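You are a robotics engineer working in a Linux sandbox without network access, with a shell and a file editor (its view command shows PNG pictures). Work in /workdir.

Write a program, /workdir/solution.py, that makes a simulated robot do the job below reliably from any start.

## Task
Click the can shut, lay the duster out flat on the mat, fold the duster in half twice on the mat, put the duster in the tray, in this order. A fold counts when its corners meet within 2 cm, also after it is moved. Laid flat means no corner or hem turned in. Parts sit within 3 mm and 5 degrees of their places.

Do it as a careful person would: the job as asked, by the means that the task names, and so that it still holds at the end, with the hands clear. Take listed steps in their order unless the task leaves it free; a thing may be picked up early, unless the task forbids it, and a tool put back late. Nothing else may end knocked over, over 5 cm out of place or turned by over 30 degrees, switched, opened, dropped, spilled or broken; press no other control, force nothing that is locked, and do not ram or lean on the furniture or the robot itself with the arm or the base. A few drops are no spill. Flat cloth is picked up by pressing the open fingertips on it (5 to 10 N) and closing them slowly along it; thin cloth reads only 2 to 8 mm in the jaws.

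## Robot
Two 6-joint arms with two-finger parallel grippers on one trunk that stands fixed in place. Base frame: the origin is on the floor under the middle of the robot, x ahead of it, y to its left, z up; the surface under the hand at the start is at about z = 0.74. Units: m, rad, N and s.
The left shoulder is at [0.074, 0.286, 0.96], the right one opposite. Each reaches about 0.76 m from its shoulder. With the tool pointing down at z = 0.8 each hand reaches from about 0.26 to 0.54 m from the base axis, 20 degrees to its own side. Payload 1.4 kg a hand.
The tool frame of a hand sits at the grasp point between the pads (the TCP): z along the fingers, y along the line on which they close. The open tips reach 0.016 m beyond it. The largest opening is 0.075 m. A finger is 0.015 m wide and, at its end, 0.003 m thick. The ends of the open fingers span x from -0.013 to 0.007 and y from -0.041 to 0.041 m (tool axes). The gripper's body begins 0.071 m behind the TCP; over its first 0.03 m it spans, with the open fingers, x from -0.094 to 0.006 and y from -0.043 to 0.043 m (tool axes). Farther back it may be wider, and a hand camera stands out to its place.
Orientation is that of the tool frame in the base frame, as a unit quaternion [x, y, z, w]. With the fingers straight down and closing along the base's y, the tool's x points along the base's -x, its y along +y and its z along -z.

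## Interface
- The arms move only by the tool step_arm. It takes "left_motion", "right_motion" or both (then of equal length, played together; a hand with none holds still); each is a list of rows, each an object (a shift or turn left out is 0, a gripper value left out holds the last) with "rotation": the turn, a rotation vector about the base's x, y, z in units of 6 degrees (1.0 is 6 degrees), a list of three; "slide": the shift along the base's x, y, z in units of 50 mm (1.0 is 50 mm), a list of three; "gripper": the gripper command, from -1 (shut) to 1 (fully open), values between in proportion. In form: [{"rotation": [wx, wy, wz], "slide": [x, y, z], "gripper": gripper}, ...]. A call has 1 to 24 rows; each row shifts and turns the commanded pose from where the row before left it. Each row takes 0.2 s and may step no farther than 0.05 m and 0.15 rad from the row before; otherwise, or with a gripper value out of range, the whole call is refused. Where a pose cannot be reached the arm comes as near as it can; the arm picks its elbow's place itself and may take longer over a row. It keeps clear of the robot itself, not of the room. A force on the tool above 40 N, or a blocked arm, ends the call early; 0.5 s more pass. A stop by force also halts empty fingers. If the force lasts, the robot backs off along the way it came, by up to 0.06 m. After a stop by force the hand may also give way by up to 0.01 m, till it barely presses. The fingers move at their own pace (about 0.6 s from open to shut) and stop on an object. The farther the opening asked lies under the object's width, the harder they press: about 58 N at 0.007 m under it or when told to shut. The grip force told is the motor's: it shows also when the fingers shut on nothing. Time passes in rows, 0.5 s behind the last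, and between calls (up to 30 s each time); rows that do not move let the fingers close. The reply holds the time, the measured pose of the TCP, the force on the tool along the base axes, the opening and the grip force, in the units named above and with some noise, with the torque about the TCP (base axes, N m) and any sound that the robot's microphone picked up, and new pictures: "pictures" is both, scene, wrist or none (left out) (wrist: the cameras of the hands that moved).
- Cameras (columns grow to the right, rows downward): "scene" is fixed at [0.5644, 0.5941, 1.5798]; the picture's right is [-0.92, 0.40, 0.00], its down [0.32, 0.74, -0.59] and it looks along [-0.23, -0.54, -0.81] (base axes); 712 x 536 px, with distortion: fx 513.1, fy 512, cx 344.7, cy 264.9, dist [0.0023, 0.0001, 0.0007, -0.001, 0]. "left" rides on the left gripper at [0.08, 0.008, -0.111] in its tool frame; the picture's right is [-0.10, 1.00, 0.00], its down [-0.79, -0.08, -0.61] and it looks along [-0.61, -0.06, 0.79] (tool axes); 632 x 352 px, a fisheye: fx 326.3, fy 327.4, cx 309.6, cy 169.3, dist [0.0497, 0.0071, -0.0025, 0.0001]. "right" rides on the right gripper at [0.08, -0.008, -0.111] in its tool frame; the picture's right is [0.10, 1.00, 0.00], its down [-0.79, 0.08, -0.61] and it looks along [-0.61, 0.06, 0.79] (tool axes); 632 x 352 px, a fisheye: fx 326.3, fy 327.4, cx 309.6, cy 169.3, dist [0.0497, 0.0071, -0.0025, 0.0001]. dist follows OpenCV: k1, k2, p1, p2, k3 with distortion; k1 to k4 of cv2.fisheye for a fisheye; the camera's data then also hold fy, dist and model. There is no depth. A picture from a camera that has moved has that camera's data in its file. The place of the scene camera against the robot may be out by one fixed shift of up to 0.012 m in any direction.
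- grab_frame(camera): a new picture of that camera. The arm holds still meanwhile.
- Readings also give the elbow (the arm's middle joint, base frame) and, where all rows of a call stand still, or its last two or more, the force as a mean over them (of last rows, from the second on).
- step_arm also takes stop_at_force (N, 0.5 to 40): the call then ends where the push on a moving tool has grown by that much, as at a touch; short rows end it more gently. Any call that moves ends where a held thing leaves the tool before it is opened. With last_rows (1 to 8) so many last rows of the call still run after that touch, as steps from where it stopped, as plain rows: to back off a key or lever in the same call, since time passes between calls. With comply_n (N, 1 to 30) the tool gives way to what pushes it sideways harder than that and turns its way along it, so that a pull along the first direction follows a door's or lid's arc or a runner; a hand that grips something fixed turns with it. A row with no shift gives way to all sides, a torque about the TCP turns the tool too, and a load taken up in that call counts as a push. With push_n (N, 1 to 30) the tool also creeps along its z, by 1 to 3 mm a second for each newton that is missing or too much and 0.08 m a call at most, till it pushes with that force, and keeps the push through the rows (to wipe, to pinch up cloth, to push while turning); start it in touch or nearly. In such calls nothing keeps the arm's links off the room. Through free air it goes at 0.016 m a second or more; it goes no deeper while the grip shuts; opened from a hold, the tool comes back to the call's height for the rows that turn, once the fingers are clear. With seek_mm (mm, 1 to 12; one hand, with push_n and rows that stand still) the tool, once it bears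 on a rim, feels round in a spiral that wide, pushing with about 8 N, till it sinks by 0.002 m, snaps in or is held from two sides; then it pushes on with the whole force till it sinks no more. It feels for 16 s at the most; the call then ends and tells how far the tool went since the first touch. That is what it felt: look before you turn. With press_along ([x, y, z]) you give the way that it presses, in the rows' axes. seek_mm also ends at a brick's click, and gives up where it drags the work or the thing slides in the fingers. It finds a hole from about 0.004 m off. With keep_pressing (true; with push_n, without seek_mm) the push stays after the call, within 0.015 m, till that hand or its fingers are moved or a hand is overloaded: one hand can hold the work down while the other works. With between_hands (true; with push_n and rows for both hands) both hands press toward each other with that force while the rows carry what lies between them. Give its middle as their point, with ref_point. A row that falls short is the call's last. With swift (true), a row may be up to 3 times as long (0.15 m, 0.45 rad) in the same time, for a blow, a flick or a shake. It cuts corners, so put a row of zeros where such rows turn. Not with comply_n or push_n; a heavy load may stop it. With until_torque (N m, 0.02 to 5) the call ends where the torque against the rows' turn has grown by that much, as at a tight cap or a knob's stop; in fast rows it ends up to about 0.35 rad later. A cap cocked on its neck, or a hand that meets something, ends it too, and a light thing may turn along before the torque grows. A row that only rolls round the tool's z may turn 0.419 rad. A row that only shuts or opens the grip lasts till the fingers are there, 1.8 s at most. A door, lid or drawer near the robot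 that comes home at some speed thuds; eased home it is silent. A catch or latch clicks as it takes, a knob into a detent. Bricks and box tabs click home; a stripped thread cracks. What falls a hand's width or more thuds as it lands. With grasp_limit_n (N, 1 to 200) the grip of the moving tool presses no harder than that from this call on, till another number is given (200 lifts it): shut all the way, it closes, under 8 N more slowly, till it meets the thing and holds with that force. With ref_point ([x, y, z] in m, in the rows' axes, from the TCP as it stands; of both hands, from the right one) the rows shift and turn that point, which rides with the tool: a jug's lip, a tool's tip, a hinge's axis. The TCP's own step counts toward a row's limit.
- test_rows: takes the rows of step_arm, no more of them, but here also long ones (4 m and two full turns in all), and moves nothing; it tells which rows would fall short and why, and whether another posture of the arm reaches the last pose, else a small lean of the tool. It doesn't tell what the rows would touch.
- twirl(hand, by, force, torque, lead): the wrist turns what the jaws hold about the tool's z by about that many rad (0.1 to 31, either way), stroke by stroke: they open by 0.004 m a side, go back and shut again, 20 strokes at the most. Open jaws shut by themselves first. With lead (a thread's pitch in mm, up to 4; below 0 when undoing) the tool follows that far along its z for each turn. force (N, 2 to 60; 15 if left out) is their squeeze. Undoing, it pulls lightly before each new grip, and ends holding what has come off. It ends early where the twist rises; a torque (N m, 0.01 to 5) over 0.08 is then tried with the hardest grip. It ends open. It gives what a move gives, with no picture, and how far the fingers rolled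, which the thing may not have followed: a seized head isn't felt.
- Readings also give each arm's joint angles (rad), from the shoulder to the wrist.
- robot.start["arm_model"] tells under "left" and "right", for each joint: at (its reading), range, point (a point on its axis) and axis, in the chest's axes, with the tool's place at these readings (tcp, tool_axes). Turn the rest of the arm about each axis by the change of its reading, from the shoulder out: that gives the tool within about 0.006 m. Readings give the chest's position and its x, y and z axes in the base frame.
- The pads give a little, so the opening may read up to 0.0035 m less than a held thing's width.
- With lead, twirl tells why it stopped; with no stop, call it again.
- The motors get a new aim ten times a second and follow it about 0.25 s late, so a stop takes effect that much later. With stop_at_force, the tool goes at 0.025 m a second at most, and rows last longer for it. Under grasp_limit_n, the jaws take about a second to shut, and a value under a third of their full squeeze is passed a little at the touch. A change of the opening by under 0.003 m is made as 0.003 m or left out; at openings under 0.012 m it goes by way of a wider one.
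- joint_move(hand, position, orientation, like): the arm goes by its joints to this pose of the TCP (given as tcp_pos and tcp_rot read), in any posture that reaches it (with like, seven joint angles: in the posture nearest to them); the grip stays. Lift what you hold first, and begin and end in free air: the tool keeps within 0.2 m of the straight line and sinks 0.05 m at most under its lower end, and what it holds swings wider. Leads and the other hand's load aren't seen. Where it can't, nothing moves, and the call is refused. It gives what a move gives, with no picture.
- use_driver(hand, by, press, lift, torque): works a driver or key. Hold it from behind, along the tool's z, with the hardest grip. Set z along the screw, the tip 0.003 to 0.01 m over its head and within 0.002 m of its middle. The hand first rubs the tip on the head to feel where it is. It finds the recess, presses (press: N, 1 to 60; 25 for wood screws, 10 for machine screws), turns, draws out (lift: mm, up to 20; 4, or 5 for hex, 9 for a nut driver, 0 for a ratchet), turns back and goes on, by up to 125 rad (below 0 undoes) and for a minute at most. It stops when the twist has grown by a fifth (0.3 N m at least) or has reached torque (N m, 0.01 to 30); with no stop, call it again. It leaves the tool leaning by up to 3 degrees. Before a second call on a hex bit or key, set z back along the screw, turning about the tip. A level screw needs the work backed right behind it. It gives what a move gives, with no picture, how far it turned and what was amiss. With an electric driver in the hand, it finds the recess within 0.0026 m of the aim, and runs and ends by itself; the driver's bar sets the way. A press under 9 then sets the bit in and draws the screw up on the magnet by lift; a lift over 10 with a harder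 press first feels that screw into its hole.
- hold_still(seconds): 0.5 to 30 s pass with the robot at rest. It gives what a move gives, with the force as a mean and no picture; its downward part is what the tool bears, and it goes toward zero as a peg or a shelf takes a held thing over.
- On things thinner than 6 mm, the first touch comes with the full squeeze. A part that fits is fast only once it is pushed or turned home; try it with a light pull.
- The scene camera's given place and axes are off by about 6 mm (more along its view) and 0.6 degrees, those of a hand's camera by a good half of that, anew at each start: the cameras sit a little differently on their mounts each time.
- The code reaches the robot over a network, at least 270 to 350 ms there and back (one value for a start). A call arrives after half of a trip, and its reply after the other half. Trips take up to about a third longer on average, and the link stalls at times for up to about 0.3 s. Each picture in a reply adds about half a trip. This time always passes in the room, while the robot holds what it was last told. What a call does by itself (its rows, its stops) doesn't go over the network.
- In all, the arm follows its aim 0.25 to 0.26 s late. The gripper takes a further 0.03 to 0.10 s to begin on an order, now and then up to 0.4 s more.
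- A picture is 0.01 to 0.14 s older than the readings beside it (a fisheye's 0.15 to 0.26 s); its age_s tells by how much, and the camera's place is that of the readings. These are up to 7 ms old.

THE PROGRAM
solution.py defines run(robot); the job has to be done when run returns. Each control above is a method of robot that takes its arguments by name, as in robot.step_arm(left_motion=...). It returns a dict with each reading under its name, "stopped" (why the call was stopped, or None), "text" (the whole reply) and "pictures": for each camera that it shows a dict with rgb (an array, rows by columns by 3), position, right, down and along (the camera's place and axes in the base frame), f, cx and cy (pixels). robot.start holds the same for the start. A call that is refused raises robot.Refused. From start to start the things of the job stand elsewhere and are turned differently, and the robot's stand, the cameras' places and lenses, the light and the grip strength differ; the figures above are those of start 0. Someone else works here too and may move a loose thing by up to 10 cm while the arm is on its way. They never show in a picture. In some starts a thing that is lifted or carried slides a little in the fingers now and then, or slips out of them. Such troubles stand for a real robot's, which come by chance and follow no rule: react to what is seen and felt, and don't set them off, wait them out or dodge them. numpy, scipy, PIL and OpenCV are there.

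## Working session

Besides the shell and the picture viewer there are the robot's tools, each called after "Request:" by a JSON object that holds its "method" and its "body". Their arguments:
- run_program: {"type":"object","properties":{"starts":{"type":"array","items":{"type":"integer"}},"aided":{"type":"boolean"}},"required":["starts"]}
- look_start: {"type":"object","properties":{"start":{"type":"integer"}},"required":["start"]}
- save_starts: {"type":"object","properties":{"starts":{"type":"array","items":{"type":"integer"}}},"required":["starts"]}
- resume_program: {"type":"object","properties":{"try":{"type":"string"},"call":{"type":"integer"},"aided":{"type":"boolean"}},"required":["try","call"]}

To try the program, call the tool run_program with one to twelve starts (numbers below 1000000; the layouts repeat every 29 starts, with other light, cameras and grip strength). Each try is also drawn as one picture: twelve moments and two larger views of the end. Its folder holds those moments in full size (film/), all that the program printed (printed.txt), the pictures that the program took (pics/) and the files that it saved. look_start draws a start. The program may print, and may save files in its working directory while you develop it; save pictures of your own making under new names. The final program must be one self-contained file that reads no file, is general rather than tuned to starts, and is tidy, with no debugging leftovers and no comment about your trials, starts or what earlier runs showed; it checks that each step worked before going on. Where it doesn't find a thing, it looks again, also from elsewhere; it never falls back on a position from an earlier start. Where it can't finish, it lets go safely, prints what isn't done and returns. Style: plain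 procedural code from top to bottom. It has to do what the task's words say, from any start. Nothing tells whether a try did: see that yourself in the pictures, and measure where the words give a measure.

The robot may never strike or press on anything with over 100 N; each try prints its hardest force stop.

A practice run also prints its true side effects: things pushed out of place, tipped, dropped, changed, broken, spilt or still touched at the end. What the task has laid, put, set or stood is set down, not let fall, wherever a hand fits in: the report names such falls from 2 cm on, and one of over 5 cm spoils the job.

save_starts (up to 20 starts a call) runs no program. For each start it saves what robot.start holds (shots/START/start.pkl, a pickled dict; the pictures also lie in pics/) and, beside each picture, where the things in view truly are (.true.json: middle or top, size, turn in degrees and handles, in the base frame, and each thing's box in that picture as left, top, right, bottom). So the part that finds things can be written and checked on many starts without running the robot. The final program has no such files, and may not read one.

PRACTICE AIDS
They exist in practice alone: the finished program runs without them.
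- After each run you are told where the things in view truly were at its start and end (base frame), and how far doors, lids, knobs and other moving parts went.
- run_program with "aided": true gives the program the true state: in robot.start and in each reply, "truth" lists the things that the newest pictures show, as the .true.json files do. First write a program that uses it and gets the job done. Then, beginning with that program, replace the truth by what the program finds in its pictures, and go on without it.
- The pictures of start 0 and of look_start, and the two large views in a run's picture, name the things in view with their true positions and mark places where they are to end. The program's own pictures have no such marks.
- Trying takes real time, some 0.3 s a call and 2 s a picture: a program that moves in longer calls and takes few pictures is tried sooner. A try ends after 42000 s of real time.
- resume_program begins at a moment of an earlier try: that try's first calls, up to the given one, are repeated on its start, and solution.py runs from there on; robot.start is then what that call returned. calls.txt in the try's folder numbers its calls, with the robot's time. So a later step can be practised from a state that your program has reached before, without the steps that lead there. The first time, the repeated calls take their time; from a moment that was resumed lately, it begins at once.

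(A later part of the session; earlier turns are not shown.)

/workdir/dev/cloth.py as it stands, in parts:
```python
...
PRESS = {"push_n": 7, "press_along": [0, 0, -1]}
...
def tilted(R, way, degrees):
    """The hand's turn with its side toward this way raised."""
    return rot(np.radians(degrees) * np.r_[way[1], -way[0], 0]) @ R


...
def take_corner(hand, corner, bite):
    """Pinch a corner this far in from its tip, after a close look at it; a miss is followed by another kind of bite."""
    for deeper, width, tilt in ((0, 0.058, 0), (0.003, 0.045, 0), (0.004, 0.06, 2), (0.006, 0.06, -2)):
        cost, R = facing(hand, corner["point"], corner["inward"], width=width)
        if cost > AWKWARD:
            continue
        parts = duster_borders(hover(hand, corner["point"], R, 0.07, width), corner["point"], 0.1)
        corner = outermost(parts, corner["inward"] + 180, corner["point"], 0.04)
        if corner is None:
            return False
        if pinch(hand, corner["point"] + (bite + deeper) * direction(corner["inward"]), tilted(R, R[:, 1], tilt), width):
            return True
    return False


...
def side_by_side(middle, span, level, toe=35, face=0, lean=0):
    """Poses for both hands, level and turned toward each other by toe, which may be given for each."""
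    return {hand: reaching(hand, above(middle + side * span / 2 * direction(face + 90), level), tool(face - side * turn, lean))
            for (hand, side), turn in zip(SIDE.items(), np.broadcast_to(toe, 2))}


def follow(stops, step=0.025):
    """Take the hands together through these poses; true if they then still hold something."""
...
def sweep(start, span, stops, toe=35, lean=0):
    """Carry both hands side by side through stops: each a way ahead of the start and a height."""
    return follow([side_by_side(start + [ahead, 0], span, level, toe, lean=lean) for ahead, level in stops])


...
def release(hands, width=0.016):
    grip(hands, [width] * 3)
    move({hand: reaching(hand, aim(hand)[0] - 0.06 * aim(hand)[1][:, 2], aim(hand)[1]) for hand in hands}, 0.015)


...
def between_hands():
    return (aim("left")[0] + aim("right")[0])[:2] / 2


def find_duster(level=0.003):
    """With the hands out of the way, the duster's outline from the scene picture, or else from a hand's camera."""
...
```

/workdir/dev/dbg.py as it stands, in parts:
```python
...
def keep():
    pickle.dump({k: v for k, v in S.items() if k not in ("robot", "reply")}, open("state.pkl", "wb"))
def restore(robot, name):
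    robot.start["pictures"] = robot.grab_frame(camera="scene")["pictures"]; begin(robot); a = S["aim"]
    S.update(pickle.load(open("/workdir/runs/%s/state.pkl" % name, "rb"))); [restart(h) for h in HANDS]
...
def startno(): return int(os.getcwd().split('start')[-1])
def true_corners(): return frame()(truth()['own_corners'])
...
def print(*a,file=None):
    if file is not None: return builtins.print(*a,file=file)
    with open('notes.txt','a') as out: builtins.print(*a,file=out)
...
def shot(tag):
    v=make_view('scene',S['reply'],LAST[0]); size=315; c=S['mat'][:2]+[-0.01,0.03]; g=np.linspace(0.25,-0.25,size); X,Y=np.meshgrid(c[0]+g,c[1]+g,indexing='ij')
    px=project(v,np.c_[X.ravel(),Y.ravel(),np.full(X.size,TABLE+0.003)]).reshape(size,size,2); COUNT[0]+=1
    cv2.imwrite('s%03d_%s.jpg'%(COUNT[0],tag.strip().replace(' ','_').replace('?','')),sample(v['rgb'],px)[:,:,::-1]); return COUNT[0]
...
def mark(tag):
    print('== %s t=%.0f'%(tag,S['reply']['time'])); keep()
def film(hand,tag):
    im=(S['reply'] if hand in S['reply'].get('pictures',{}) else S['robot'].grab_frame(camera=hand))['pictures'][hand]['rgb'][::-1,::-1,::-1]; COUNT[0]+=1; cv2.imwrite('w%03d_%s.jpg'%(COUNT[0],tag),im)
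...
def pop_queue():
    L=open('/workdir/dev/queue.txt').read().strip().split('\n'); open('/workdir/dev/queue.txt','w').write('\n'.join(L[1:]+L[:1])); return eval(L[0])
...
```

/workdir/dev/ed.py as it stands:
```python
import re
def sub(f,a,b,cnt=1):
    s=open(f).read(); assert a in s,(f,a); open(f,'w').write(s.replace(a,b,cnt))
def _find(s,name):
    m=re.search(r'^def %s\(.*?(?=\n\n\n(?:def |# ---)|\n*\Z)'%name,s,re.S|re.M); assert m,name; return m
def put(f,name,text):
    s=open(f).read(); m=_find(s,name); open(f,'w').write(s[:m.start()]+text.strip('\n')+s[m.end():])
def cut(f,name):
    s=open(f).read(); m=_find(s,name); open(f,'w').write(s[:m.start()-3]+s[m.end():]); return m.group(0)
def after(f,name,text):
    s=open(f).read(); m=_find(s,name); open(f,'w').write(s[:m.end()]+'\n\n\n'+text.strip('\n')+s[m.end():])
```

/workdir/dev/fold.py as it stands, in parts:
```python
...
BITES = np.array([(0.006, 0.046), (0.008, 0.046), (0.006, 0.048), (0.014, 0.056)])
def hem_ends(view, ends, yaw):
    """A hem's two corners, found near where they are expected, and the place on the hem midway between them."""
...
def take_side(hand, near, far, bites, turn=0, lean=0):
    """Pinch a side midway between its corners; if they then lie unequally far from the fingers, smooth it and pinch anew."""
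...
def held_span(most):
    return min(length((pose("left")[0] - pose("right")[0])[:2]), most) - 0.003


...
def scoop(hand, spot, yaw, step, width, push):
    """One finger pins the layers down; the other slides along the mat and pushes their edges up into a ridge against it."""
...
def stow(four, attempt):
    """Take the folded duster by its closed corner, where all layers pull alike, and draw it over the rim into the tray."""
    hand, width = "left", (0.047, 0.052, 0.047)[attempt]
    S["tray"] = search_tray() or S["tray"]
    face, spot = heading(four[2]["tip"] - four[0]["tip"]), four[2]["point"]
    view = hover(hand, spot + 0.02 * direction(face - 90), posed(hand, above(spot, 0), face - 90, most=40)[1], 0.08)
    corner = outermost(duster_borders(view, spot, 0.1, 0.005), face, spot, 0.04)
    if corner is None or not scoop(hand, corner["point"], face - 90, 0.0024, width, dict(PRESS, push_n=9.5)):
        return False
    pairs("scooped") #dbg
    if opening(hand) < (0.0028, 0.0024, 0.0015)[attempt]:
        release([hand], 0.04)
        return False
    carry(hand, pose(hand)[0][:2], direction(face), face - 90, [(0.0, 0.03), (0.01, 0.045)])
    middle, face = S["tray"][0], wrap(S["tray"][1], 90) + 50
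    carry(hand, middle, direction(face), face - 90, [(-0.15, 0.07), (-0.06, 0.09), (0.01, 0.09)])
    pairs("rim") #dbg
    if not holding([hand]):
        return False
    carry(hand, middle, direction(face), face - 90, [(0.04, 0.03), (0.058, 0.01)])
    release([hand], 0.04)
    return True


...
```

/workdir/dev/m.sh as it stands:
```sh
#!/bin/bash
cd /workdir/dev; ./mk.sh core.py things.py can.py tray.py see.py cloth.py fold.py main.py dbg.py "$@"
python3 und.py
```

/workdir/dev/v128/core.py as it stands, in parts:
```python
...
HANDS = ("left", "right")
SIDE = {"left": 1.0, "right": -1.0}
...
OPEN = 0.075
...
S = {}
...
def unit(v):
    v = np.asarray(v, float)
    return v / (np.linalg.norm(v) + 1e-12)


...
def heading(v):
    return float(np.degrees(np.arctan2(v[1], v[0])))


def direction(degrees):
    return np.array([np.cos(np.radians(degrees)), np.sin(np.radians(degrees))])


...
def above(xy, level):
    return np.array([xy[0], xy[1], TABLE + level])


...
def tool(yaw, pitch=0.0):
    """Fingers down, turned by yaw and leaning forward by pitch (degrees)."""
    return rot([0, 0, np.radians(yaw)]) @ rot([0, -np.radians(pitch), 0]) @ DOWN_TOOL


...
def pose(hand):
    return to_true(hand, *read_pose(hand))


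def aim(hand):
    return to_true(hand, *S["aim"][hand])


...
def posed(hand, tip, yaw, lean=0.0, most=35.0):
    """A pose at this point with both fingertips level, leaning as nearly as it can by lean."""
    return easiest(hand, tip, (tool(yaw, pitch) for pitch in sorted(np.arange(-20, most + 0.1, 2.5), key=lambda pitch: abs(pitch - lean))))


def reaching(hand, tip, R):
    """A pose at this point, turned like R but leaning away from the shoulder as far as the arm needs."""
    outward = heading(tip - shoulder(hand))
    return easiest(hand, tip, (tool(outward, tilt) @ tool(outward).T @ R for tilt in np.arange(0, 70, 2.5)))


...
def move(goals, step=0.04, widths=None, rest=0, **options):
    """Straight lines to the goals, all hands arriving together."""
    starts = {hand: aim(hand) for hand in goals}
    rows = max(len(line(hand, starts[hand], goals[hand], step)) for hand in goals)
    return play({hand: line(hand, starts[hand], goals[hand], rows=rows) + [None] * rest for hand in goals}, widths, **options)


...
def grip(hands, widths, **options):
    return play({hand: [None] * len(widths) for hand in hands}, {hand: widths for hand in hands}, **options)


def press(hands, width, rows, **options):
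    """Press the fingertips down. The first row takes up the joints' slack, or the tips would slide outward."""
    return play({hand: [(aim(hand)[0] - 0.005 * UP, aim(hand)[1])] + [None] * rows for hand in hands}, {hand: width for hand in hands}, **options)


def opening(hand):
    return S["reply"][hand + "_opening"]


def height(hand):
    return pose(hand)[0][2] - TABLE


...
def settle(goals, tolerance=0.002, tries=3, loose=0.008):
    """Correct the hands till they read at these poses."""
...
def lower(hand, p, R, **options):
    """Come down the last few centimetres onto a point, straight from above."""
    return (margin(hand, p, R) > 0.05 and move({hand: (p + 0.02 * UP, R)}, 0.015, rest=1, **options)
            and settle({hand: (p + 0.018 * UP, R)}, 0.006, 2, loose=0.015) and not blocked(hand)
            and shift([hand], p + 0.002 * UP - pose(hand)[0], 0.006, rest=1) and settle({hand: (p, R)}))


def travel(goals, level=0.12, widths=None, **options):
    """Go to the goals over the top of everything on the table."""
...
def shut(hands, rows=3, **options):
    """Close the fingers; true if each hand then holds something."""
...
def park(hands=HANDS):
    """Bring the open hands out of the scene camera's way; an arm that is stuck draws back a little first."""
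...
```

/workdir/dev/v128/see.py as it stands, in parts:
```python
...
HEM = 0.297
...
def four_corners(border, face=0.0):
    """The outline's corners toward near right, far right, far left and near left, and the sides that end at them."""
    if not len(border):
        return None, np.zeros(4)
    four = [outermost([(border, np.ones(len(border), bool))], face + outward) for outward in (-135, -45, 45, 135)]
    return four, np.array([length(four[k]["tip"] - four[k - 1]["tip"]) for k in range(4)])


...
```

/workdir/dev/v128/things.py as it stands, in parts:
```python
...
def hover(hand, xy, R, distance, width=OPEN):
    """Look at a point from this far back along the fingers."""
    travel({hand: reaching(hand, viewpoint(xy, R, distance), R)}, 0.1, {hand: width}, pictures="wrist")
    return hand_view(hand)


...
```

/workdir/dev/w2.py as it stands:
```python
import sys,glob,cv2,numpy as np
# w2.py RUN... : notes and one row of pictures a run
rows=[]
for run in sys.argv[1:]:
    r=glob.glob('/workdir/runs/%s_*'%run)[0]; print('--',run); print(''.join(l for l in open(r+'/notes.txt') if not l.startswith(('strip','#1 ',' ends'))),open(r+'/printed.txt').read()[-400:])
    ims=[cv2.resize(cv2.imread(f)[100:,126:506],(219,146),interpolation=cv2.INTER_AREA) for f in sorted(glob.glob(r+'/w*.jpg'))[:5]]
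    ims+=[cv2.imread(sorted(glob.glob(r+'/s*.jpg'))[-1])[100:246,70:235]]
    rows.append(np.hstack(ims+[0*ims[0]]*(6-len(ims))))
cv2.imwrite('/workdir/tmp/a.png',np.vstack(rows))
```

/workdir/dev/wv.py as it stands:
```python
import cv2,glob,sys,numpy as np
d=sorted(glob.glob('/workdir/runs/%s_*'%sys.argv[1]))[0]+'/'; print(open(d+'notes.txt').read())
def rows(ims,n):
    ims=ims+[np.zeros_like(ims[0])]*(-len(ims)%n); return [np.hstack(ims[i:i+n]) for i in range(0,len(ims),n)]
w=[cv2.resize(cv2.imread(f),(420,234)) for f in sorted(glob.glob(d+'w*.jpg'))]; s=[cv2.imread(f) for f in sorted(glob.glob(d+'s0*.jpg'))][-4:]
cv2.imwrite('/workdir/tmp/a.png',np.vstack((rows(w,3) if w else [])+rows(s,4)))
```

View /workdir/tmp/a.png

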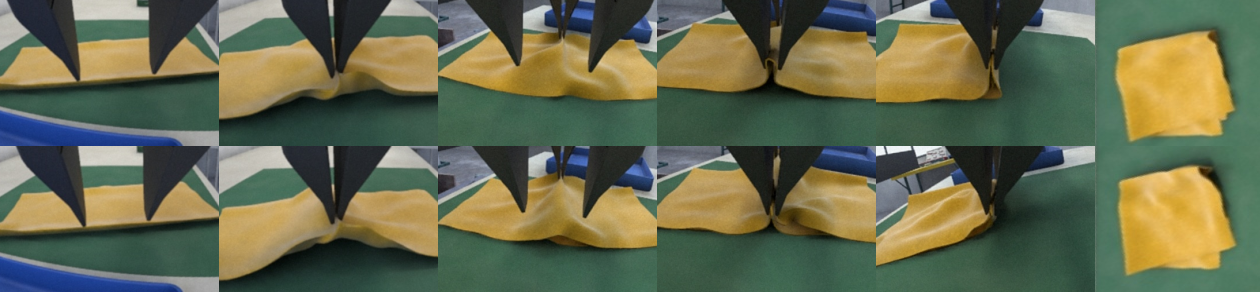

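```bash
cd /workdir/dev; for f in fold_old.py fold_mid.py fold_two.py v074/fold.py v083/fold.py v090/fold.py v100/fold.py v107/fold.py; do echo "== $f"; grep -A1 "^def " $f | grep -v "^--" | paste - - | sed 's/  */ /g' | cut -c1-200 | grep -iE "fold|take|lay|scoop"; done; sed -n '/^def find_end/,/^def square_corners/p' v116/fold.py
```

```text
== fold_old.py
def lower_corner(view, hand, face):	 """The corner of the lower layer on this hand's side, or None."""
def lay_folded(start, face, span, bites, far):	 """Lay the hanging duster's lower half on the mat, then bring the held corners back onto its corners."""
def fold_first():	 face, middle = -60, (pose("left")[0] + pose("right")[0])[:2] / 2
def fold_again(a, b):	 face = heading(a["tip"] - b["tip"]) - 90
def stow(corner):	 """Take all four corners together, let the duster hang, and draw it along the tray's diagonal."""
== fold_mid.py
def lower_corner(view, hand, face):	 """The corner of the lower layer on this hand's side, or None."""
def lay_folded(start, face, span, bites, far):	 """Lay the hanging duster's lower half on the mat, then bring the held corners back onto its corners."""
def fold_first():	 face, middle = -60, (pose("left")[0] + pose("right")[0])[:2] / 2
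def find_end(spot, inward, yaw):	 """Look at an end of the folded duster from above; gives its right and left corners, seen from outside, or None."""
def scoop(spot, inward, yaw, tilt):	 """With one finger on the mat before a hem and one on the cloth, push every layer up between the two."""
def carry(start, way, yaw, stops, **options):	 """Take the left hand through these stops, each a way from the start and a height."""
def fold_again(near, far):	 """Take the strip's near end by its middle and carry it over onto the far end."""
def stow(spot, face):	 """Scoop up the open end of the folded duster, let it hang, and draw it into the tray."""
== fold_two.py
def lower_corner(view, hand, face):	 """The corner of the lower layer on this hand's side, or None."""
def lay_folded(start, face, span, bites, far):	 """Lay the hanging duster's lower half on the mat, then bring the held corners back onto its corners."""
def fold_first():	 face, middle = -60, (pose("left")[0] + pose("right")[0])[:2] / 2
def scoop(goals, way):	 """With one finger on the mat before a hem and one on the cloth, push up every layer toward the second and lift them."""
def fold_again(near, face):	 """Take the strip's near end in both hands and carry it over onto the far end."""
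def stow(far, face):	 """Scoop up the open end of the folded duster, let it hang, and draw it into the tray."""
== v074/fold.py
def lower_corner(view, hand, face):	 """The corner of the lower layer on this hand's side, or None."""
def fold_once(four):	 """Hang the duster from two corners, lay its lower half on the mat and bring the held corners back onto the other two."""
def find_strip():	 """The middles of the right and left ends of the duster, if it lies folded once on the mat."""
def find_end(spot, inward, yaw):	 """Look at an end of the folded duster from above; gives its right and left corners, seen from outside, or None."""
def scoop(hand, spot, inward, yaw, width, tilt):	 """With one finger on the cloth and one on the mat before its edge, push all layers up against the first."""
def folded_width(hand, corner, onward):	 """How far the new crease lies from the strip's left end at its near and far edges, or None."""
def fold_again(right, left):	 """Take the strip's right end, carry it over onto the left end and stroke its hem out."""
def find_square():	 """The corner where the duster's four corners lie, if it lies folded twice on the mat."""
def find_corner(hand, tip, inward, level):	 """A closer look at the corner where the four layers end."""
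def stow(four):	 """Scoop up the folded duster next to its corners, let it hang and draw it into the tray."""
== v083/fold.py
def lower_corner(view, hand, face):	 """The corner of the lower layer on this hand's side, or None."""
def lay_half(start):	 """Let the duster hang free and lay its lower half on the mat; gives the lower corners, or None."""
def fold_once(four):	 """Hang the duster from two corners, lay its lower half on the mat and bring the held corners back onto the other two."""
def find_strip():	 """The middles of the right and left ends of the duster, if it lies folded once on the mat."""
def find_end(spot, inward, yaw):	 """Look at an end of the folded duster from above; gives its right and left corners, seen from outside, or None."""
def scoop(hand, spot, inward, yaw, layers, width):	 """One finger pins the layers down; the other slides along the mat and pushes their edges up into a ridge against it."""
def lift_clear(hand, way, yaw, corner):	 """Lift what was scooped up off a corner's place; if a layer stays lying there, lay the rest back."""
def fold_again(right, left, attempt):	 """Scoop up the strip's right end, carry it over onto the left end and smooth its hem out."""
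def find_square():	 """The corner where the duster's four corners lie, if it lies folded twice on the mat."""
def find_corner(hand, tip, inward, level):	 """A closer look at the corner where the four layers end."""
def stow(four, attempt):	 """Scoop up the folded duster by its open left side, let it hang and draw it into the tray."""
== v090/fold.py
def lower_corner(view, hand, face):	 """The corner of the lower layer on this hand's side, or None."""
def lay_half(start):	 """Let the duster hang free and lay its lower half on the mat; gives the lower corners, or None."""
def fold_once(four):	 """Hang the duster from two corners, lay its lower half on the mat and bring the held corners back onto the other two."""
def find_strip():	 """The middles of the right and left ends of the duster, if it lies folded once on the mat."""
def find_end(spot, inward, yaw):	 """Look at an end of the folded duster from above; gives its right and left corners, seen from outside, or None."""
def scoop(hand, spot, yaw, step, width):	 """One finger pins the layers down; the other slides along the mat and pushes their edges up into a ridge against it."""
def lift_clear(hand, way, yaw, corner):	 """Lift what was scooped up off a corner's place; if a layer stays lying there, lay the rest back."""
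def fold_again(right, left, attempt):	 """Scoop up the strip's left end, carry it over onto the right end and smooth its hem out."""
def find_square():	 """The corner where the duster's four corners lie, if it lies folded twice on the mat."""
def stow(four, attempt):	 """Take the folded duster by its closed left side, so that its corners stay untouched, and draw it over the rim into the tray."""
== v100/fold.py
def lower_corner(view, hand):	 """The corner of the lower layer on this hand's side, or None."""
def lay_half(start, face):	 """Let the duster hang free and lay its lower half on the mat; gives the lower corners, or None."""
def check_corner(hand, corner, inward, level):	 """Look closely at a folded corner; gives its tip and how far apart its layers end."""
def fold_once(four):	 """Hang the duster from two corners, lay its lower half on the mat and bring the held corners back onto the other two."""
def find_strip():	 """The middles of the right and left ends of the duster, if it lies folded once on the mat."""
def find_end(spot, inward, yaw):	 """Look at an end of the folded duster from above; gives its right and left corners, seen from outside, or None."""
def scoop(hand, spot, yaw, step, width, push):	 """One finger pins the layers down; the other slides along the mat and pushes their edges up into a ridge against it."""
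def lift_clear(hand, way, yaw, corner):	 """Lift what was scooped up off a corner's place; if a layer stays lying there, lay the rest back."""
def fold_again(right, left, attempt):	 """Scoop up the strip's left end, carry it over onto the right end and smooth its hem out."""
def square_corners(border, face=0.0):	 """An outline's corners if it is that of the duster folded twice, else None."""
def stow(four, attempt):	 """Take the folded duster by its closed corner, where all layers pull alike, and draw it over the rim into the tray."""
== v107/fold.py
def lower_corner(view, hand):	 """The corner of the lower layer on this hand's side, or None."""
def lay_half(start, face):	 """Let the duster hang free and lay its lower half on the mat; gives the lower corners, or None."""
def check_corner(hand, corner, inward, level):	 """Look closely at a folded corner; gives its tip and how far apart its layers end."""
def fold_once(four):	 """Hang the duster from two corners, lay its lower half on the mat and bring the held corners back onto the other two."""
def find_strip():	 """The middles of the right and left ends of the duster, if it lies folded once on the mat."""
def find_end(spot, inward, yaw):	 """Look at an end of the folded duster from above; gives its right and left corners, seen from outside, or None."""
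def scoop(hand, spot, yaw, step, width, push):	 """One finger pins the layers down; the other slides along the mat and pushes their edges up into a ridge against it."""
def lift_clear(hand, way, yaw, corner):	 """Lift what was scooped up off a corner's place; if a layer stays lying there, lay the rest back."""
def fold_again(right, left, attempt):	 """Scoop up the strip's left end, carry it over to just short of the right end and smooth its hem out."""
def square_corners(border, face=0.0):	 """An outline's corners if it is that of the duster folded twice, else None."""
def stow(four, attempt):	 """Take the folded duster by its closed corner, where all layers pull alike, and draw it over the rim into the tray."""
def find_end(spot, inward, yaw):
    """Look at an end of the folded duster from above; gives its right and left corners, seen from outside, or None."""
    view = hover("left", spot - 0.035 * direction(yaw), posed("left", above(spot, 0.1), yaw)[1], 0.13, OPEN)
    ends = []
    for side in (-1, 1):
        near = spot + side * HEM / 4 * direction(inward + 90)
        tips = [c["tip"] for c in corners_in(view, spot, 0.14, 0.004) if abs(wrap(c["inward"] - inward + 45 * side)) < 30
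                and 55 < c["angle"] < 125 and max(c["hems"]) > 0.02 and length(c["tip"] - near) < 0.03]
        ends.append(min(tips, key=lambda tip: tip @ direction(inward - 45 * side), default=near))
    print(" end", ends) #dbg
    return ends


def scoop(hand, spot, yaw, step, width, push):
    """One finger pins the layers down; the other slides along the mat and pushes their edges up into a ridge against it."""
    way = direction(yaw - 90)
    middle = spot + (width / 2 - 0.006) * way
    upright = posed(hand, above(middle, 0), yaw, most=40)[1]

    def astride(gap):
        return tilted(upright, way, np.degrees(step / max(gap + 0.003, 0.025)) + 1.1)

    travel({hand: (above(middle - 0.006 * way, 0.046), astride(width))}, 0.06, {hand: width})
    if not (lower(hand, above(middle, 0.011), astride(width)) and press([hand], width, 7, **push)):
        return False
    film(hand, "r%.1f" % np.degrees(pose(hand)[1][2, 1])); trace = ["slid %.0f" % (length(middle - pose(hand)[0][:2]) * 1000)] #dbg
    middle = pose(hand)[0][:2]
    S["pinched"] = middle + (width / 2 - 0.006) * way
    for gap in np.linspace(width, 0, 6)[1:]:
        ahead = middle + (width - max(gap, 0.006)) / 2 * way - pose(hand)[0][:2]
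        goal = aim(hand)[0] + np.r_[ahead, 0], astride(gap) @ pose(hand)[1].T @ aim(hand)[1]
        if not play({hand: line(hand, aim(hand), goal, rows=2)}, {hand: [gap + width / 10, gap]}, **push):
            grip([hand], [opening(hand)] * 4, **push)
            trace.append("STOP") #dbg
        trace.append("%.1f/%.0f/%.0f" % (np.degrees(abs(pose(hand)[1][2, 1]) - abs(astride(gap)[2, 1])), (middle + (width - opening(hand)) / 2 * way - pose(hand)[0][:2]) @ way * 1000, S["reply"][hand + "_wrist_force"][2])) #dbg
    shut([hand], 1)
    print(" scoop", *trace, "o %.1f" % (opening(hand) * 1000)); film(hand, "o%.1f" % (opening(hand) * 1000)) #dbg
    return holding([hand])


def let_go(hand, way):
    """Open the fingers, nudge the ridge that they held over toward the hem and rise."""
    grip([hand], [0.02, 0.03, 0.03, 0.03])
    shift([hand], np.r_[0.02 * way, 0.0], 0.01)
    shift([hand], 0.05 * UP)


def lift_clear(hand, way, yaw, corner, thickness):
    """Lift what was scooped up off a corner's place; if it is too thin for all layers, or one stays lying there, lay it back."""
    start = pose(hand)[0][:2]
    if opening(hand) > thickness:
        carry(hand, start, way, yaw, [(0.025, 0.03), (0.06, 0.055)], pictures="wrist")
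        _, log, seen = overhead(hand_view(hand), corner, 0.008, 0.002, 0.002)
        print(" behind %.2f seen %.2f" % (colour(log, "yellow").mean(), seen.mean())); film(hand, "lift"); pairs("lifted") #dbg
        if holding([hand]) and (colour(log, "yellow") & seen).sum() < 0.4 * seen.sum() + 3:
            return True
        carry(hand, start, way, yaw, [(0.025, 0.03)])
    carry(hand, start, way, yaw, [(0.0, 0.014)])
    let_go(hand, -way)
    iron(hand, start - 0.045 * way, heading(-way))
    return False


def fold_again(right, left, attempt):
    """Scoop up the strip's left end, carry it over to just short of the right end and smooth its hem out."""
    hand, face, width = "left", heading(left - right), (0.046, 0.056, 0.046)[attempt]
    (d, c), (b, a) = find_end(left, face + 180, face - 90), find_end(right, face, face - 90)
    goal = a + 0.0035 * direction(face)
    yaw, way, spot = heading(c - d), unit(goal - d), d + (0.42, 0.3, 0.5)[attempt] * (c - d)
    if not (scoop(hand, spot, yaw, 0.0019, width, dict(PRESS, push_n=12))
            and lift_clear(hand, way, yaw, d + 0.025 * direction(yaw - 45), (0.0034, 0.0034, 0.0)[attempt])):
        return False
    start, yaw = S["pinched"], 2 * heading(way) + 180 - yaw
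    far = (d + goal - 2 * start) @ way
    carry(hand, start, way, yaw, [(0.11, 0.07), (far - 0.06, 0.055), (far - 0.015, 0.022)])
    settle({hand: (above(start + far * way, 0.014), aim(hand)[1])}, 0.002, 2)
    film(hand, "coming"); pairs("coming") #dbg
    let_go(hand, way)
    for share in (0.55, 0.18):
        iron(hand, a + share * (b - a) - 0.008 * way, heading(way))
    return True


def square_corners(border, face=0.0):
```

```bash
cd /workdir/dev; python3 - <<'E'
exec(open('ed.py').read())
sub('fold.py','''def scoop(hand, spot, yaw, step, width, push):
    """One finger pins the layers down; the other slides along the mat and pushes their edges up into a ridge against it."""
    way = direction(yaw - 90)
    middle = spot + (width / 2 - 0.006) * way
    upright = posed(hand, above(middle, 0), yaw, most=40)[1]
''','''def scoop(hand, middle, upright, way, step, width, push):
    """One finger pins the layers down; the other, lower by step, slides this way and pushes them up into a ridge against it."""
''')
sub('fold.py','''    if corner is None or not scoop(hand, corner["point"], face - 90, 0.0024, width, dict(PRESS, push_n=9.5)):
        return False
''','''    if corner is None:
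        return False
    spot = corner["point"] - (width / 2 - 0.006) * direction(face)
    if not scoop(hand, spot, posed(hand, above(spot, 0), face - 90, most=40)[1], -direction(face), 0.0024, width, dict(PRESS, push_n=9.5)):
        return False
''')
sub('fold.py','film(hand, "r%.1f" % np.degrees(pose(hand)[1][2, 1])); ','')
sub('fold.py','; film(hand, "o%.1f" % (opening(hand) * 1000))','')
E
cat > e61.py <<'E'
V={}; LIMIT=9999
def setup(): pass
def run(robot):
    V.update(pop_queue()); restore(robot, "%s_start%d" % (V.get("run","129"),startno())); print(V)
    c0=true_corners()[S["roles"]]; along=unit((c0[2:].mean(0)-c0[:2].mean(0))[:2]); face=heading(along); way=direction(face+90)
    def rel(tag):
        c=true_corners()[S["roles"]]*1000; d=c[:,None]-c[None]; print(tag,"%d/%d"%(np.linalg.norm(d[...,:2],axis=2).max(),np.linalg.norm(d,axis=2).max()),*["%d,%d,%d"%tuple(v) for v in c[1:]-c[0]],"@",(c[0]-pose("right")[0]*1000).round())
    for hand,inside,width,lean,up,force,step,sign in V["p"]:
        hand={"l":"left","r":"right"}[hand]; yaw=face-90*SIDE[hand]; spot=c0.mean(0)[:2]
        if hand=="left":
            spot=spot+0.145*way; view=hover(hand,spot+0.03*direction(yaw),posed(hand,above(spot,0.12),yaw)[1],0.13); film(hand,"look")
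            ends,s2=hem_ends(view,np.array([spot-0.14*along,spot+0.14*along]),yaw); print("fold",((np.vstack([ends,s2])-spot)@np.c_[along,way]*1000).round().tolist()); spot=s2
        spot=spot+inside*direction(yaw)
        scoop(hand,spot,posed(hand,above(spot,0),yaw,lean)[1],sign*along,step,width,dict(PRESS,push_n=force))
        move({hand:(above(aim(hand)[0],up),posed(hand,above(spot,0),yaw,30)[1])},0.012,rest=1,pictures="wrist"); film(hand,"p"); print("o%.1f"%(opening(hand)*1000),((true_corners()[S["roles"]]-c0)[:,:2]@np.c_[along,way]*1000).round().astype(int).tolist())
    span=held_span(0.2)+V.get("taut",0); start=np.array([0.25,0.04]); print("span %.3f"%span)
    follow([side_by_side(between_hands(), span, level, 90, face, 30) for level in (0.06, 0.16)])
    def go(stops): follow([{h:reaching(h,p,tilted(tool(-90*SIDE[h],30),direction(0),-t)) for h,(p,R) in side_by_side(start+[a,0],span,l,90,0,30).items()} for a,l,t in stops],0.02)
    P={"A":[(0.07,0.09,0),(0.15,0.04,0),(0.25,0.012,0)],"B":[(0.07,0.09,25),(0.15,0.04,25),(0.22,0.012,25)]}
    for k,name in enumerate(V["path"]):
        if k: go([(0.17,0.08,0),(0.12,0.16,0)])
        go([(0,0.16,0),(0,0.135,0)]); rel("hang")
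        go(P[name]); rel(name); film("right","laid")
    release(HANDS); park(); rel("done"); shot("done"); keep()
E
cat > queue.txt <<'E'
dict(p=[("r",0.014,0.05,30,0.012,14,0.0005,-1),("l",0.012,0.05,30,0.02,14,0.0005,-1)],path="A")
dict(p=[("r",0.014,0.06,15,0.012,14,0.0005,1),("l",0.012,0.06,30,0.02,14,0.0005,1)],path="A")
E
./m.sh e61.py
```

```text
dups ['play', 'fold_once', 'run', 'report', 'pairs']
shadow cloth in layer_gap
undefined run {'refusal'}
```

Request:
{"method": "resume_program", "body": {"try": "129_start70", "call": 170, "aided": true}}

```text
start 70: the program ran to its end; ended at 443 s after 42 calls; force stops 0; side effects: none; picture: runs/134_start70/film.png
truly, at the start (base frame, m): wax can middle [0.394, -0.357, 0.759], turned -124.0 degrees; wax can lid middle [0.324, -0.249, 0.746], turned -170.0 degrees; duster middle [0.512, -0.221, 0.758], its own corners [[0.452, -0.207, 0.741], [0.44, -0.294, 0.755], [0.557, -0.184, 0.743], [0.491, -0.111, 0.744]], 25% lying open; mat top [0.46, 0.005, 0.74], turned -90.0 degrees; tray top [0.453, 0.266, 0.744], turned -116.0 degrees; crayon middle [0.372, -0.461, 0.748], turned -20.0 degrees; tray middle [0.453, 0.266, 0.755], turned -116.0 degrees
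truly, at the end (base frame, m): wax can middle [0.393, -0.356, 0.759], turned -123.0 degrees; wax can lid middle [0.393, -0.356, 0.777], turned -158.0 degrees; duster middle [0.415, -0.017, 0.749], its own corners [[0.393, -0.114, 0.741], [0.386, -0.101, 0.746], [0.404, -0.116, 0.741], [0.412, -0.107, 0.742]], 25% lying open; mat top [0.46, 0.005, 0.74], turned -90.0 degrees; tray top [0.461, 0.325, 0.744], turned -91.0 degrees; crayon middle [0.372, -0.461, 0.748], turned -20.0 degrees; tray middle [0.461, 0.325, 0.755], turned -91.0 degrees
```

Request:
{"method": "resume_program", "body": {"try": "129_start70", "call": 170, "aided": true}}

```text
start 70: the program ran to its end; ended at 442 s after 43 calls; force stops 0; side effects: none; picture: runs/135_start70/film.png
truly, at the start (base frame, m): wax can middle [0.394, -0.357, 0.759], turned -124.0 degrees; wax can lid middle [0.324, -0.249, 0.746], turned -170.0 degrees; duster middle [0.512, -0.221, 0.758], its own corners [[0.452, -0.207, 0.741], [0.44, -0.294, 0.755], [0.557, -0.184, 0.743], [0.491, -0.111, 0.744]], 25% lying open; mat top [0.46, 0.005, 0.74], turned -90.0 degrees; tray top [0.453, 0.266, 0.744], turned -116.0 degrees; crayon middle [0.372, -0.461, 0.748], turned -20.0 degrees; tray middle [0.453, 0.266, 0.755], turned -116.0 degrees
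truly, at the end (base frame, m): wax can middle [0.393, -0.356, 0.759], turned -123.0 degrees; wax can lid middle [0.393, -0.356, 0.777], turned -158.0 degrees; duster middle [0.44, 0.057, 0.749], its own corners [[0.349, 0.079, 0.741], [0.351, 0.015, 0.741], [0.378, -0.03, 0.741], [0.373, -0.013, 0.741]], 28% lying open; mat top [0.46, 0.005, 0.74], turned -90.0 degrees; tray top [0.461, 0.325, 0.744], turned -91.0 degrees; crayon middle [0.372, -0.461, 0.748], turned -20.0 degrees; tray middle [0.461, 0.325, 0.755], turned -91.0 degrees
```

```bash
cd /workdir/dev; python3 w2.py 134 135
```

```text
-- 134
{'p': [('r', 0.014, 0.05, 30, 0.012, 14, 0.0005, -1), ('l', 0.012, 0.05, 30, 0.02, 14, 0.0005, -1)], 'path': 'A'}
 scoop slid 7 -1.3/8/10 -1.1/14/9 -1.3/13/10 -1.3/13/11 -1.4/16/11 o 3.3
o3.3 [[-37, 3], [-38, 3], [-91, -48], [-82, -51]]
fold [[-165.0, 0.0], [140.0, -0.0], [-12.0, 0.0]]
 scoop slid 1 -1.6/9/11 -1.8/12/11 -1.8/14/12 -1.3/14/13 -2.2/12/14 o 0.0
o0.0 [[-37, 0], [-37, 0], [-85, -37], [-79, -41]]
span 0.130
hang 57/58 -4,-15,15 50,4,5 21,-19,3 @ [ -27.  -62. -123.]
A 25/26 17,-15,-5 24,-6,-4 5,-13,-5 @ [-109.  -78.   -8.]
done 26/26 17,-15,-5 25,-6,-4 6,-13,-5 @ [ 172.  307. -225.]
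 
-- 135
{'p': [('r', 0.014, 0.06, 15, 0.012, 14, 0.0005, 1), ('l', 0.012, 0.06, 30, 0.02, 14, 0.0005, 1)], 'path': 'A'}
 scoop slid 1 -1.2/9/12 -1.1/5/13 0.1/1/13 STOP 2.9/-14/6 2.2/-12/8 o 8.9
o8.1 [[60, -31], [63, -32], [4, -11], [20, 3]]
fold [[-140.0, 0.0], [165.0, -9.0], [12.0, -17.0]]
 scoop slid 4 -1.2/4/13 -0.8/4/13 -0.3/5/14 1.3/-4/13 2.2/-7/12 o 3.7
o3.3 [[60, 23], [60, 27], [-3, -2], [15, 7]]
span 0.105
hang 104/109 18,-42,26 20,-16,10 15,61,-7 @ [ -22.   20. -142.]
A 113/113 23,-47,0 20,-30,0 1,63,0 @ [-143.   27.  -16.]
done 112/112 26,-45,0 21,-28,0 -1,64,0 @ [ 139.  422. -233.]
 
```

View /workdir/tmp/a.png

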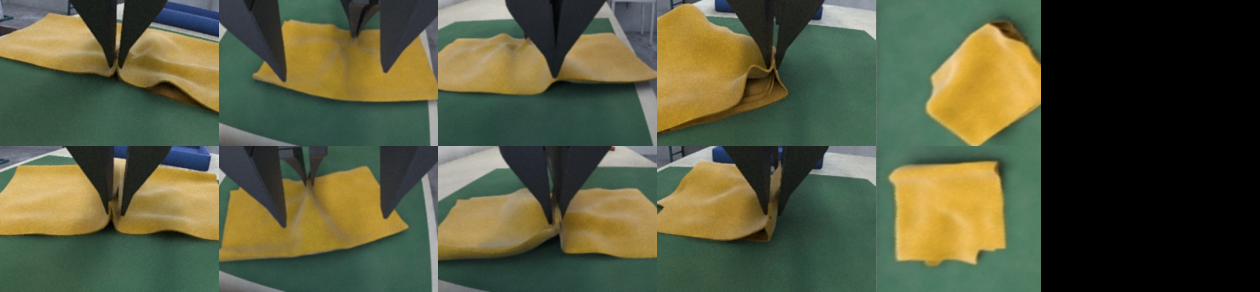

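```bash
cd /workdir/dev; cat > e62.py <<'E'
V={}; LIMIT=9999
def setup(): pass
def run(robot):
    V.update(pop_queue()); restore(robot, "%s_start%d" % (V.get("run","129"),startno())); print(V)
    c0=true_corners()[S["roles"]]; along=unit((c0[2:].mean(0)-c0[:2].mean(0))[:2]); face=heading(along); way=direction(face+90); hem=c0.mean(0)[:2]
    def rel(tag):
        c=true_corners()[S["roles"]]*1000; d=c[:,None]-c[None]; print(tag,"%d/%d"%(np.linalg.norm(d[...,:2],axis=2).max(),np.linalg.norm(d,axis=2).max()),*["%d,%d,%d"%tuple(v) for v in c[1:]-c[0]],"@",(c[0]-pose("right")[0]*1000).round(),"o%.1f %.1f"%(opening("left")*1000,opening("right")*1000))
    def moved(): print("o%.1f %.1f"%(opening("left")*1000,opening("right")*1000),((true_corners()[S["roles"]]-c0)[:,:2]@np.c_[along,way]*1000).round().astype(int).tolist())
    hand="left"; spot=hem+V["x"]*way; R=posed(hand,above(spot,0),face-90,V.get("lean",0))[1]; push=dict(PRESS,push_n=V["f"])
    travel({hand:(above(spot,0.04),R)},0.08); lower(hand,above(spot,0.009),R); press([hand],OPEN,6,**push); print("roll %.1f"%np.degrees(pose(hand)[1][2,1]),(pose(hand)[0][:2]-spot)*1000)
    grip([hand],np.linspace(OPEN,V["to"],9)[1:],**push); print("roll %.1f"%np.degrees(pose(hand)[1][2,1]),S["reply"]["stopped"]); moved()
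    move({hand:(above(aim(hand)[0],0.05),R)},0.012)
    middle=hem+V["mid"]*way; span=V["span"]
    travel(side_by_side(middle,span,0.05,90,face,30),0.06,{h:0.044 for h in HANDS},pictures="wrist"); film("left","arch"); film("right","arch")
    goals=side_by_side(middle,span,V["z"],90,face,30); settle(side_by_side(middle,span,0.045,90,face,30),0.004)
    move({h:(aim(h)[0]+goals[h][0]-pose(h)[0],aim(h)[1]) for h in HANDS},0.01,rest=1); settle(goals); print("z",[round(height(h)*1000,1) for h in HANDS])
    shut(HANDS,5,pictures="wrist"); film("left","p"); film("right","p"); moved()
    span+=V.get("taut",0); start=np.array([0.25,0.04])
    follow([side_by_side(between_hands(), span, level, 90, face, 30) for level in (0.06, 0.16)])
    def go(stops): follow([{h:reaching(h,p,tilted(tool(-90*SIDE[h],30),direction(0),-t)) for h,(p,R) in side_by_side(start+[a,0],span,l,90,0,30).items()} for a,l,t in stops],0.02)
    P={"A":[(0.07,0.09,0),(0.15,0.04,0),(0.25,0.012,0)],"B":[(0.07,0.09,25),(0.15,0.04,25),(0.22,0.012,25)]}
    for k,name in enumerate(V["path"]):
        if k: go([(0.17,0.08,0),(0.12,0.16,0)])
        go([(0,0.16,0),(0,0.135,0)]); rel("hang")
        go(P[name]); rel(name); film("right","laid")
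    release(HANDS); park(); rel("done"); shot("done"); keep()
E
cat > queue.txt <<'E'
dict(x=0.07,f=16,to=0.034,mid=0.066,span=0.116,z=0.008,path="A")
dict(x=0.06,f=16,to=0.028,mid=0.066,span=0.116,z=0.012,path="B")
E
./m.sh e62.py
```

```text
dups ['play', 'fold_once', 'run', 'report', 'pairs']
shadow cloth in layer_gap
undefined run {'refusal'}
```

Request:
{"method": "resume_program", "body": {"try": "129_start70", "call": 170, "aided": true}}

```text
start 70: the program ran to its end; ended at 433 s after 30 calls; force stops 0; side effects: none; picture: runs/136_start70/film.png
truly, at the start (base frame, m): wax can middle [0.394, -0.357, 0.759], turned -124.0 degrees; wax can lid middle [0.324, -0.249, 0.746], turned -170.0 degrees; duster middle [0.512, -0.221, 0.758], its own corners [[0.452, -0.207, 0.741], [0.44, -0.294, 0.755], [0.557, -0.184, 0.743], [0.491, -0.111, 0.744]], 25% lying open; mat top [0.46, 0.005, 0.74], turned -90.0 degrees; tray top [0.453, 0.266, 0.744], turned -116.0 degrees; crayon middle [0.372, -0.461, 0.748], turned -20.0 degrees; tray middle [0.453, 0.266, 0.755], turned -116.0 degrees
truly, at the end (base frame, m): wax can middle [0.393, -0.356, 0.759], turned -123.0 degrees; wax can lid middle [0.393, -0.356, 0.777], turned -158.0 degrees; duster middle [0.445, 0.048, 0.746], its own corners [[0.355, -0.01, 0.741], [0.379, -0.02, 0.742], [0.379, -0.026, 0.742], [0.412, -0.018, 0.741]], 28% lying open; mat top [0.46, 0.005, 0.74], turned -90.0 degrees; tray top [0.461, 0.325, 0.744], turned -91.0 degrees; crayon middle [0.372, -0.461, 0.748], turned -20.0 degrees; tray middle [0.461, 0.325, 0.755], turned -91.0 degrees
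```

Request:
{"method": "resume_program", "body": {"try": "129_start70", "call": 170, "aided": true}}

```text
start 70: the program ran to its end; ended at 427 s after 29 calls; force stops 0; side effects: none; picture: runs/137_start70/film.png
truly, at the start (base frame, m): wax can middle [0.394, -0.357, 0.759], turned -124.0 degrees; wax can lid middle [0.324, -0.249, 0.746], turned -170.0 degrees; duster middle [0.512, -0.221, 0.758], its own corners [[0.452, -0.207, 0.741], [0.44, -0.294, 0.755], [0.557, -0.184, 0.743], [0.491, -0.111, 0.744]], 25% lying open; mat top [0.46, 0.005, 0.74], turned -90.0 degrees; tray top [0.453, 0.266, 0.744], turned -116.0 degrees; crayon middle [0.372, -0.461, 0.748], turned -20.0 degrees; tray middle [0.453, 0.266, 0.755], turned -116.0 degrees
truly, at the end (base frame, m): wax can middle [0.393, -0.356, 0.759], turned -123.0 degrees; wax can lid middle [0.393, -0.356, 0.777], turned -158.0 degrees; duster middle [0.41, 0.042, 0.748], its own corners [[0.349, -0.039, 0.741], [0.34, -0.022, 0.743], [0.351, -0.037, 0.743], [0.388, -0.056, 0.741]], 28% lying open; mat top [0.46, 0.005, 0.74], turned -90.0 degrees; tray top [0.461, 0.325, 0.744], turned -91.0 degrees; crayon middle [0.372, -0.461, 0.748], turned -20.0 degrees; tray middle [0.461, 0.325, 0.755], turned -91.0 degrees
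```

```bash
cd /workdir/dev; python3 w2.py 136 137
```

```text
-- 136
{'x': 0.07, 'f': 16, 'to': 0.034, 'mid': 0.066, 'span': 0.116, 'z': 0.008, 'path': 'A'}
roll 0.6 [ 4.036 -2.719]
roll 0.4 None
o34.4 74.7 [[18, -1], [19, 0], [-20, -3], [-17, -2]]
z [np.float64(8.9), np.float64(3.2)]
o2.6 3.3 [[23, 0], [26, -2], [-38, -14], [-16, 0]]
hang 30/45 -1,-4,2 24,-17,8 16,6,-30 @ [ -12.   -7. -122.] o2.2 3.3
A 57/57 0,-5,0 33,1,-1 -23,10,-1 @ [-115.   -7.  -15.] o2.2 3.3
done 57/57 0,-5,0 33,1,-1 -23,10,-1 @ [ 166.  387. -233.] o75.1 74.7
 
-- 137
{'x': 0.06, 'f': 16, 'to': 0.028, 'mid': 0.066, 'span': 0.116, 'z': 0.012, 'path': 'B'}
roll -0.0 [ 1.14  -0.691]
roll 0.7 None
o27.8 74.7 [[29, -10], [31, -11], [-35, -17], [-31, -18]]
z [np.float64(13.0), np.float64(11.3)]
o1.9 3.0 [[29, -9], [39, -14], [-51, -23], [-34, -18]]
hang 51/60 6,-11,10 32,-39,33 36,-19,6 @ [  -9.    3. -130.] o1.9 3.0
B 58/58 10,-16,0 47,-34,-2 8,-18,-2 @ [-125.   -9.  -14.] o1.9 3.0
done 58/58 10,-15,0 47,-34,-2 8,-17,-2 @ [ 127.  386. -231.] o75.1 74.7
 
```

View /workdir/tmp/a.png

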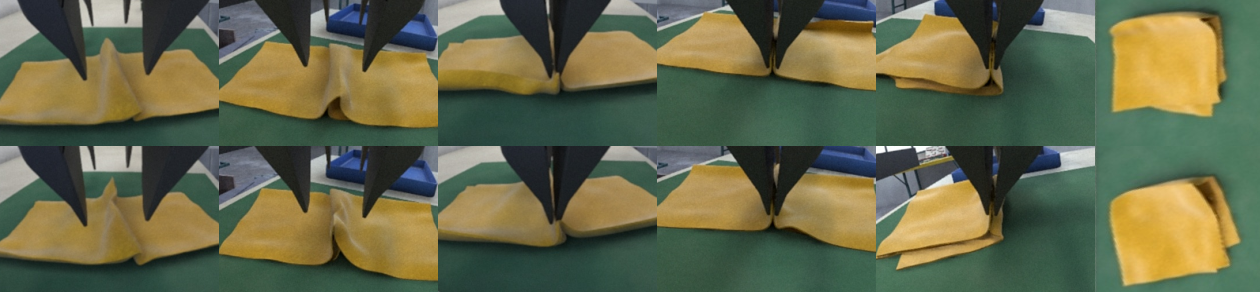

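```bash
cd /workdir/dev; cat > e63.py <<'E'
V={}; LIMIT=9999
def setup(): pass
def run(robot):
    V.update(pop_queue()); restore(robot, "%s_start%d" % (V.get("run","112"),startno())); print(V)
    def rel(tag):
        c=true_corners()[S["roles"]]*1000; shot(tag); d=c[:,None]-c[None]; print(tag,"%d/%d"%(np.linalg.norm(d[...,:2],axis=2).max(),np.linalg.norm(d,axis=2).max()),*["%d,%d,%d"%tuple(v) for v in c[1:]-c[0]],"@",(c[0]-pose("right")[0]*1000).round(),"o%.1f %.1f"%(opening("left")*1000,opening("right")*1000))
    def scene(tag):
        im=robot.grab_frame(camera="scene")["pictures"]["scene"]["rgb"][::-1,::-1,::-1]; COUNT[0]+=1; cv2.imwrite('w%03d_%s.jpg'%(COUNT[0],tag),im[90:442,40:672])
    if V.get("first"):
        tips=[c["tip"] for c in four_corners(find_duster()[0])[0]]; c=true_corners(); S['roles']=[int(np.argmin(np.linalg.norm(c[:,:2]-tips[k],axis=1))) for k in (1,0,3,2)]
        take_side("right",tips[0],tips[1],BITES); take_side("left",tips[3],tips[2],BITES); S["span"]=held_span(HEM-0.016)
        sweep(between_hands(),S["span"],[(0,0.06),(0,0.24)],90); mark("held")
    def book(xy,span,level,toe,tilt,lean=0,ahead=0):
        return {h:reaching(h,p,tilted(R,direction(90),-tilt*SIDE[h]-ahead)) for h,(p,R) in {h:(above(xy+[0,s*span/2],level),tool(-s*toe,lean)) for h,s in SIDE.items()}.items()}
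    start=np.array([0.38,-0.16]); here=between_hands()
    follow([book(here+(start-here)*(1-t/90),0.035+(S["span"]-0.035)*np.sin(np.radians(t)),0.25,t,28*(1-t/90),V["lean"]*(1-t/90)) for t in (75,60,45,30,15,0)],0.02)
    rel("hang"); film("right","hang"); film("left","hang"); scene("hang")
    follow([book(start+[0,a],0.035,l,0,28,V["lean"]*l/0.2) for a,l in ((0,0.2),(0.1,0.12),(0.2,0.04),(0.26,0.015))],0.02)
    rel("laid"); film("right","laid"); film("left","laid")
    goal=pose("left")[0]; release(["left"]); park(["left"]); move({"right":(above(goal,0.015),posed("right",goal,0)[1])},0.01,rest=1); rel("on"); release(["right"]); park(); rel("done")
E
cat > queue.txt <<'E'
dict(first=1,lean=20)
E
./m.sh e63.py
```

```text
dups ['play', 'fold_once', 'run', 'report', 'pairs']
shadow cloth in layer_gap
undefined run {'refusal'}
```

Request:
{"method": "resume_program", "body": {"try": "112_start70", "call": 126, "aided": true}}

```text
start 70: the program ran to its end; ended at 375 s after 52 calls; force stops 0; side effects: none; picture: runs/138_start70/film.png
truly, at the start (base frame, m): wax can middle [0.394, -0.357, 0.759], turned -124.0 degrees; wax can lid middle [0.324, -0.249, 0.746], turned -170.0 degrees; duster middle [0.512, -0.221, 0.758], its own corners [[0.452, -0.207, 0.741], [0.44, -0.294, 0.755], [0.557, -0.184, 0.743], [0.491, -0.111, 0.744]], 25% lying open; mat top [0.46, 0.005, 0.74], turned -90.0 degrees; tray top [0.453, 0.266, 0.744], turned -116.0 degrees; crayon middle [0.372, -0.461, 0.748], turned -20.0 degrees; tray middle [0.453, 0.266, 0.755], turned -116.0 degrees
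truly, at the end (base frame, m): wax can middle [0.393, -0.356, 0.759], turned -123.0 degrees; wax can lid middle [0.393, -0.356, 0.777], turned -158.0 degrees; duster middle [0.397, 0.074, 0.751], its own corners [[0.38, 0.073, 0.742], [0.358, 0.017, 0.744], [0.375, 0.002, 0.754], [0.388, 0.061, 0.741]], 17% lying open; mat top [0.46, 0.005, 0.74], turned -90.0 degrees; tray top [0.461, 0.325, 0.744], turned -91.0 degrees; crayon middle [0.372, -0.461, 0.748], turned -20.0 degrees; tray middle [0.461, 0.325, 0.755], turned -91.0 degrees
```

```bash
cd /workdir/dev; cat ../runs/138_*/printed.txt | tail; python3 wv.py 138 | grep -v ends; grep -E "STOP|reach|clear" ../runs/138_*/log.txt | cut -c1-300
```

```text
{'first': 1, 'lean': 20}
 pinch right take_side w 46 roll 0.0/-0.5 lean -0 off -1 -1 z 0.5 up 20 o 2.2
 middle r got 2 surplus 2:-0 [-24.  20.  -2.   1.]
 pinch left take_side w 46 roll 0.0/0.2 lean -0 off 0 0 z -0.1 up 22 o 2.2
 middle l got 1 surplus 1:0 [ -2.  -2.  20. -24.]
== held t=343
hang 94/95 -7,25,8 -14,73,7 0,94,7 @ [   4.  -10. -132.] o2.2 2.2
laid 88/89 -16,16,-8 13,87,-8 22,76,-8 @ [  -9. -121.   -7.] o2.2 2.2
on 71/72 -16,14,-9 5,70,-11 13,58,-12 @ [   7. -123.   -4.] o75.1 2.2
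done 71/72 -16,15,-10 5,70,-12 13,58,-13 @ [ 161.  417. -218.] o75.1 75.1
```

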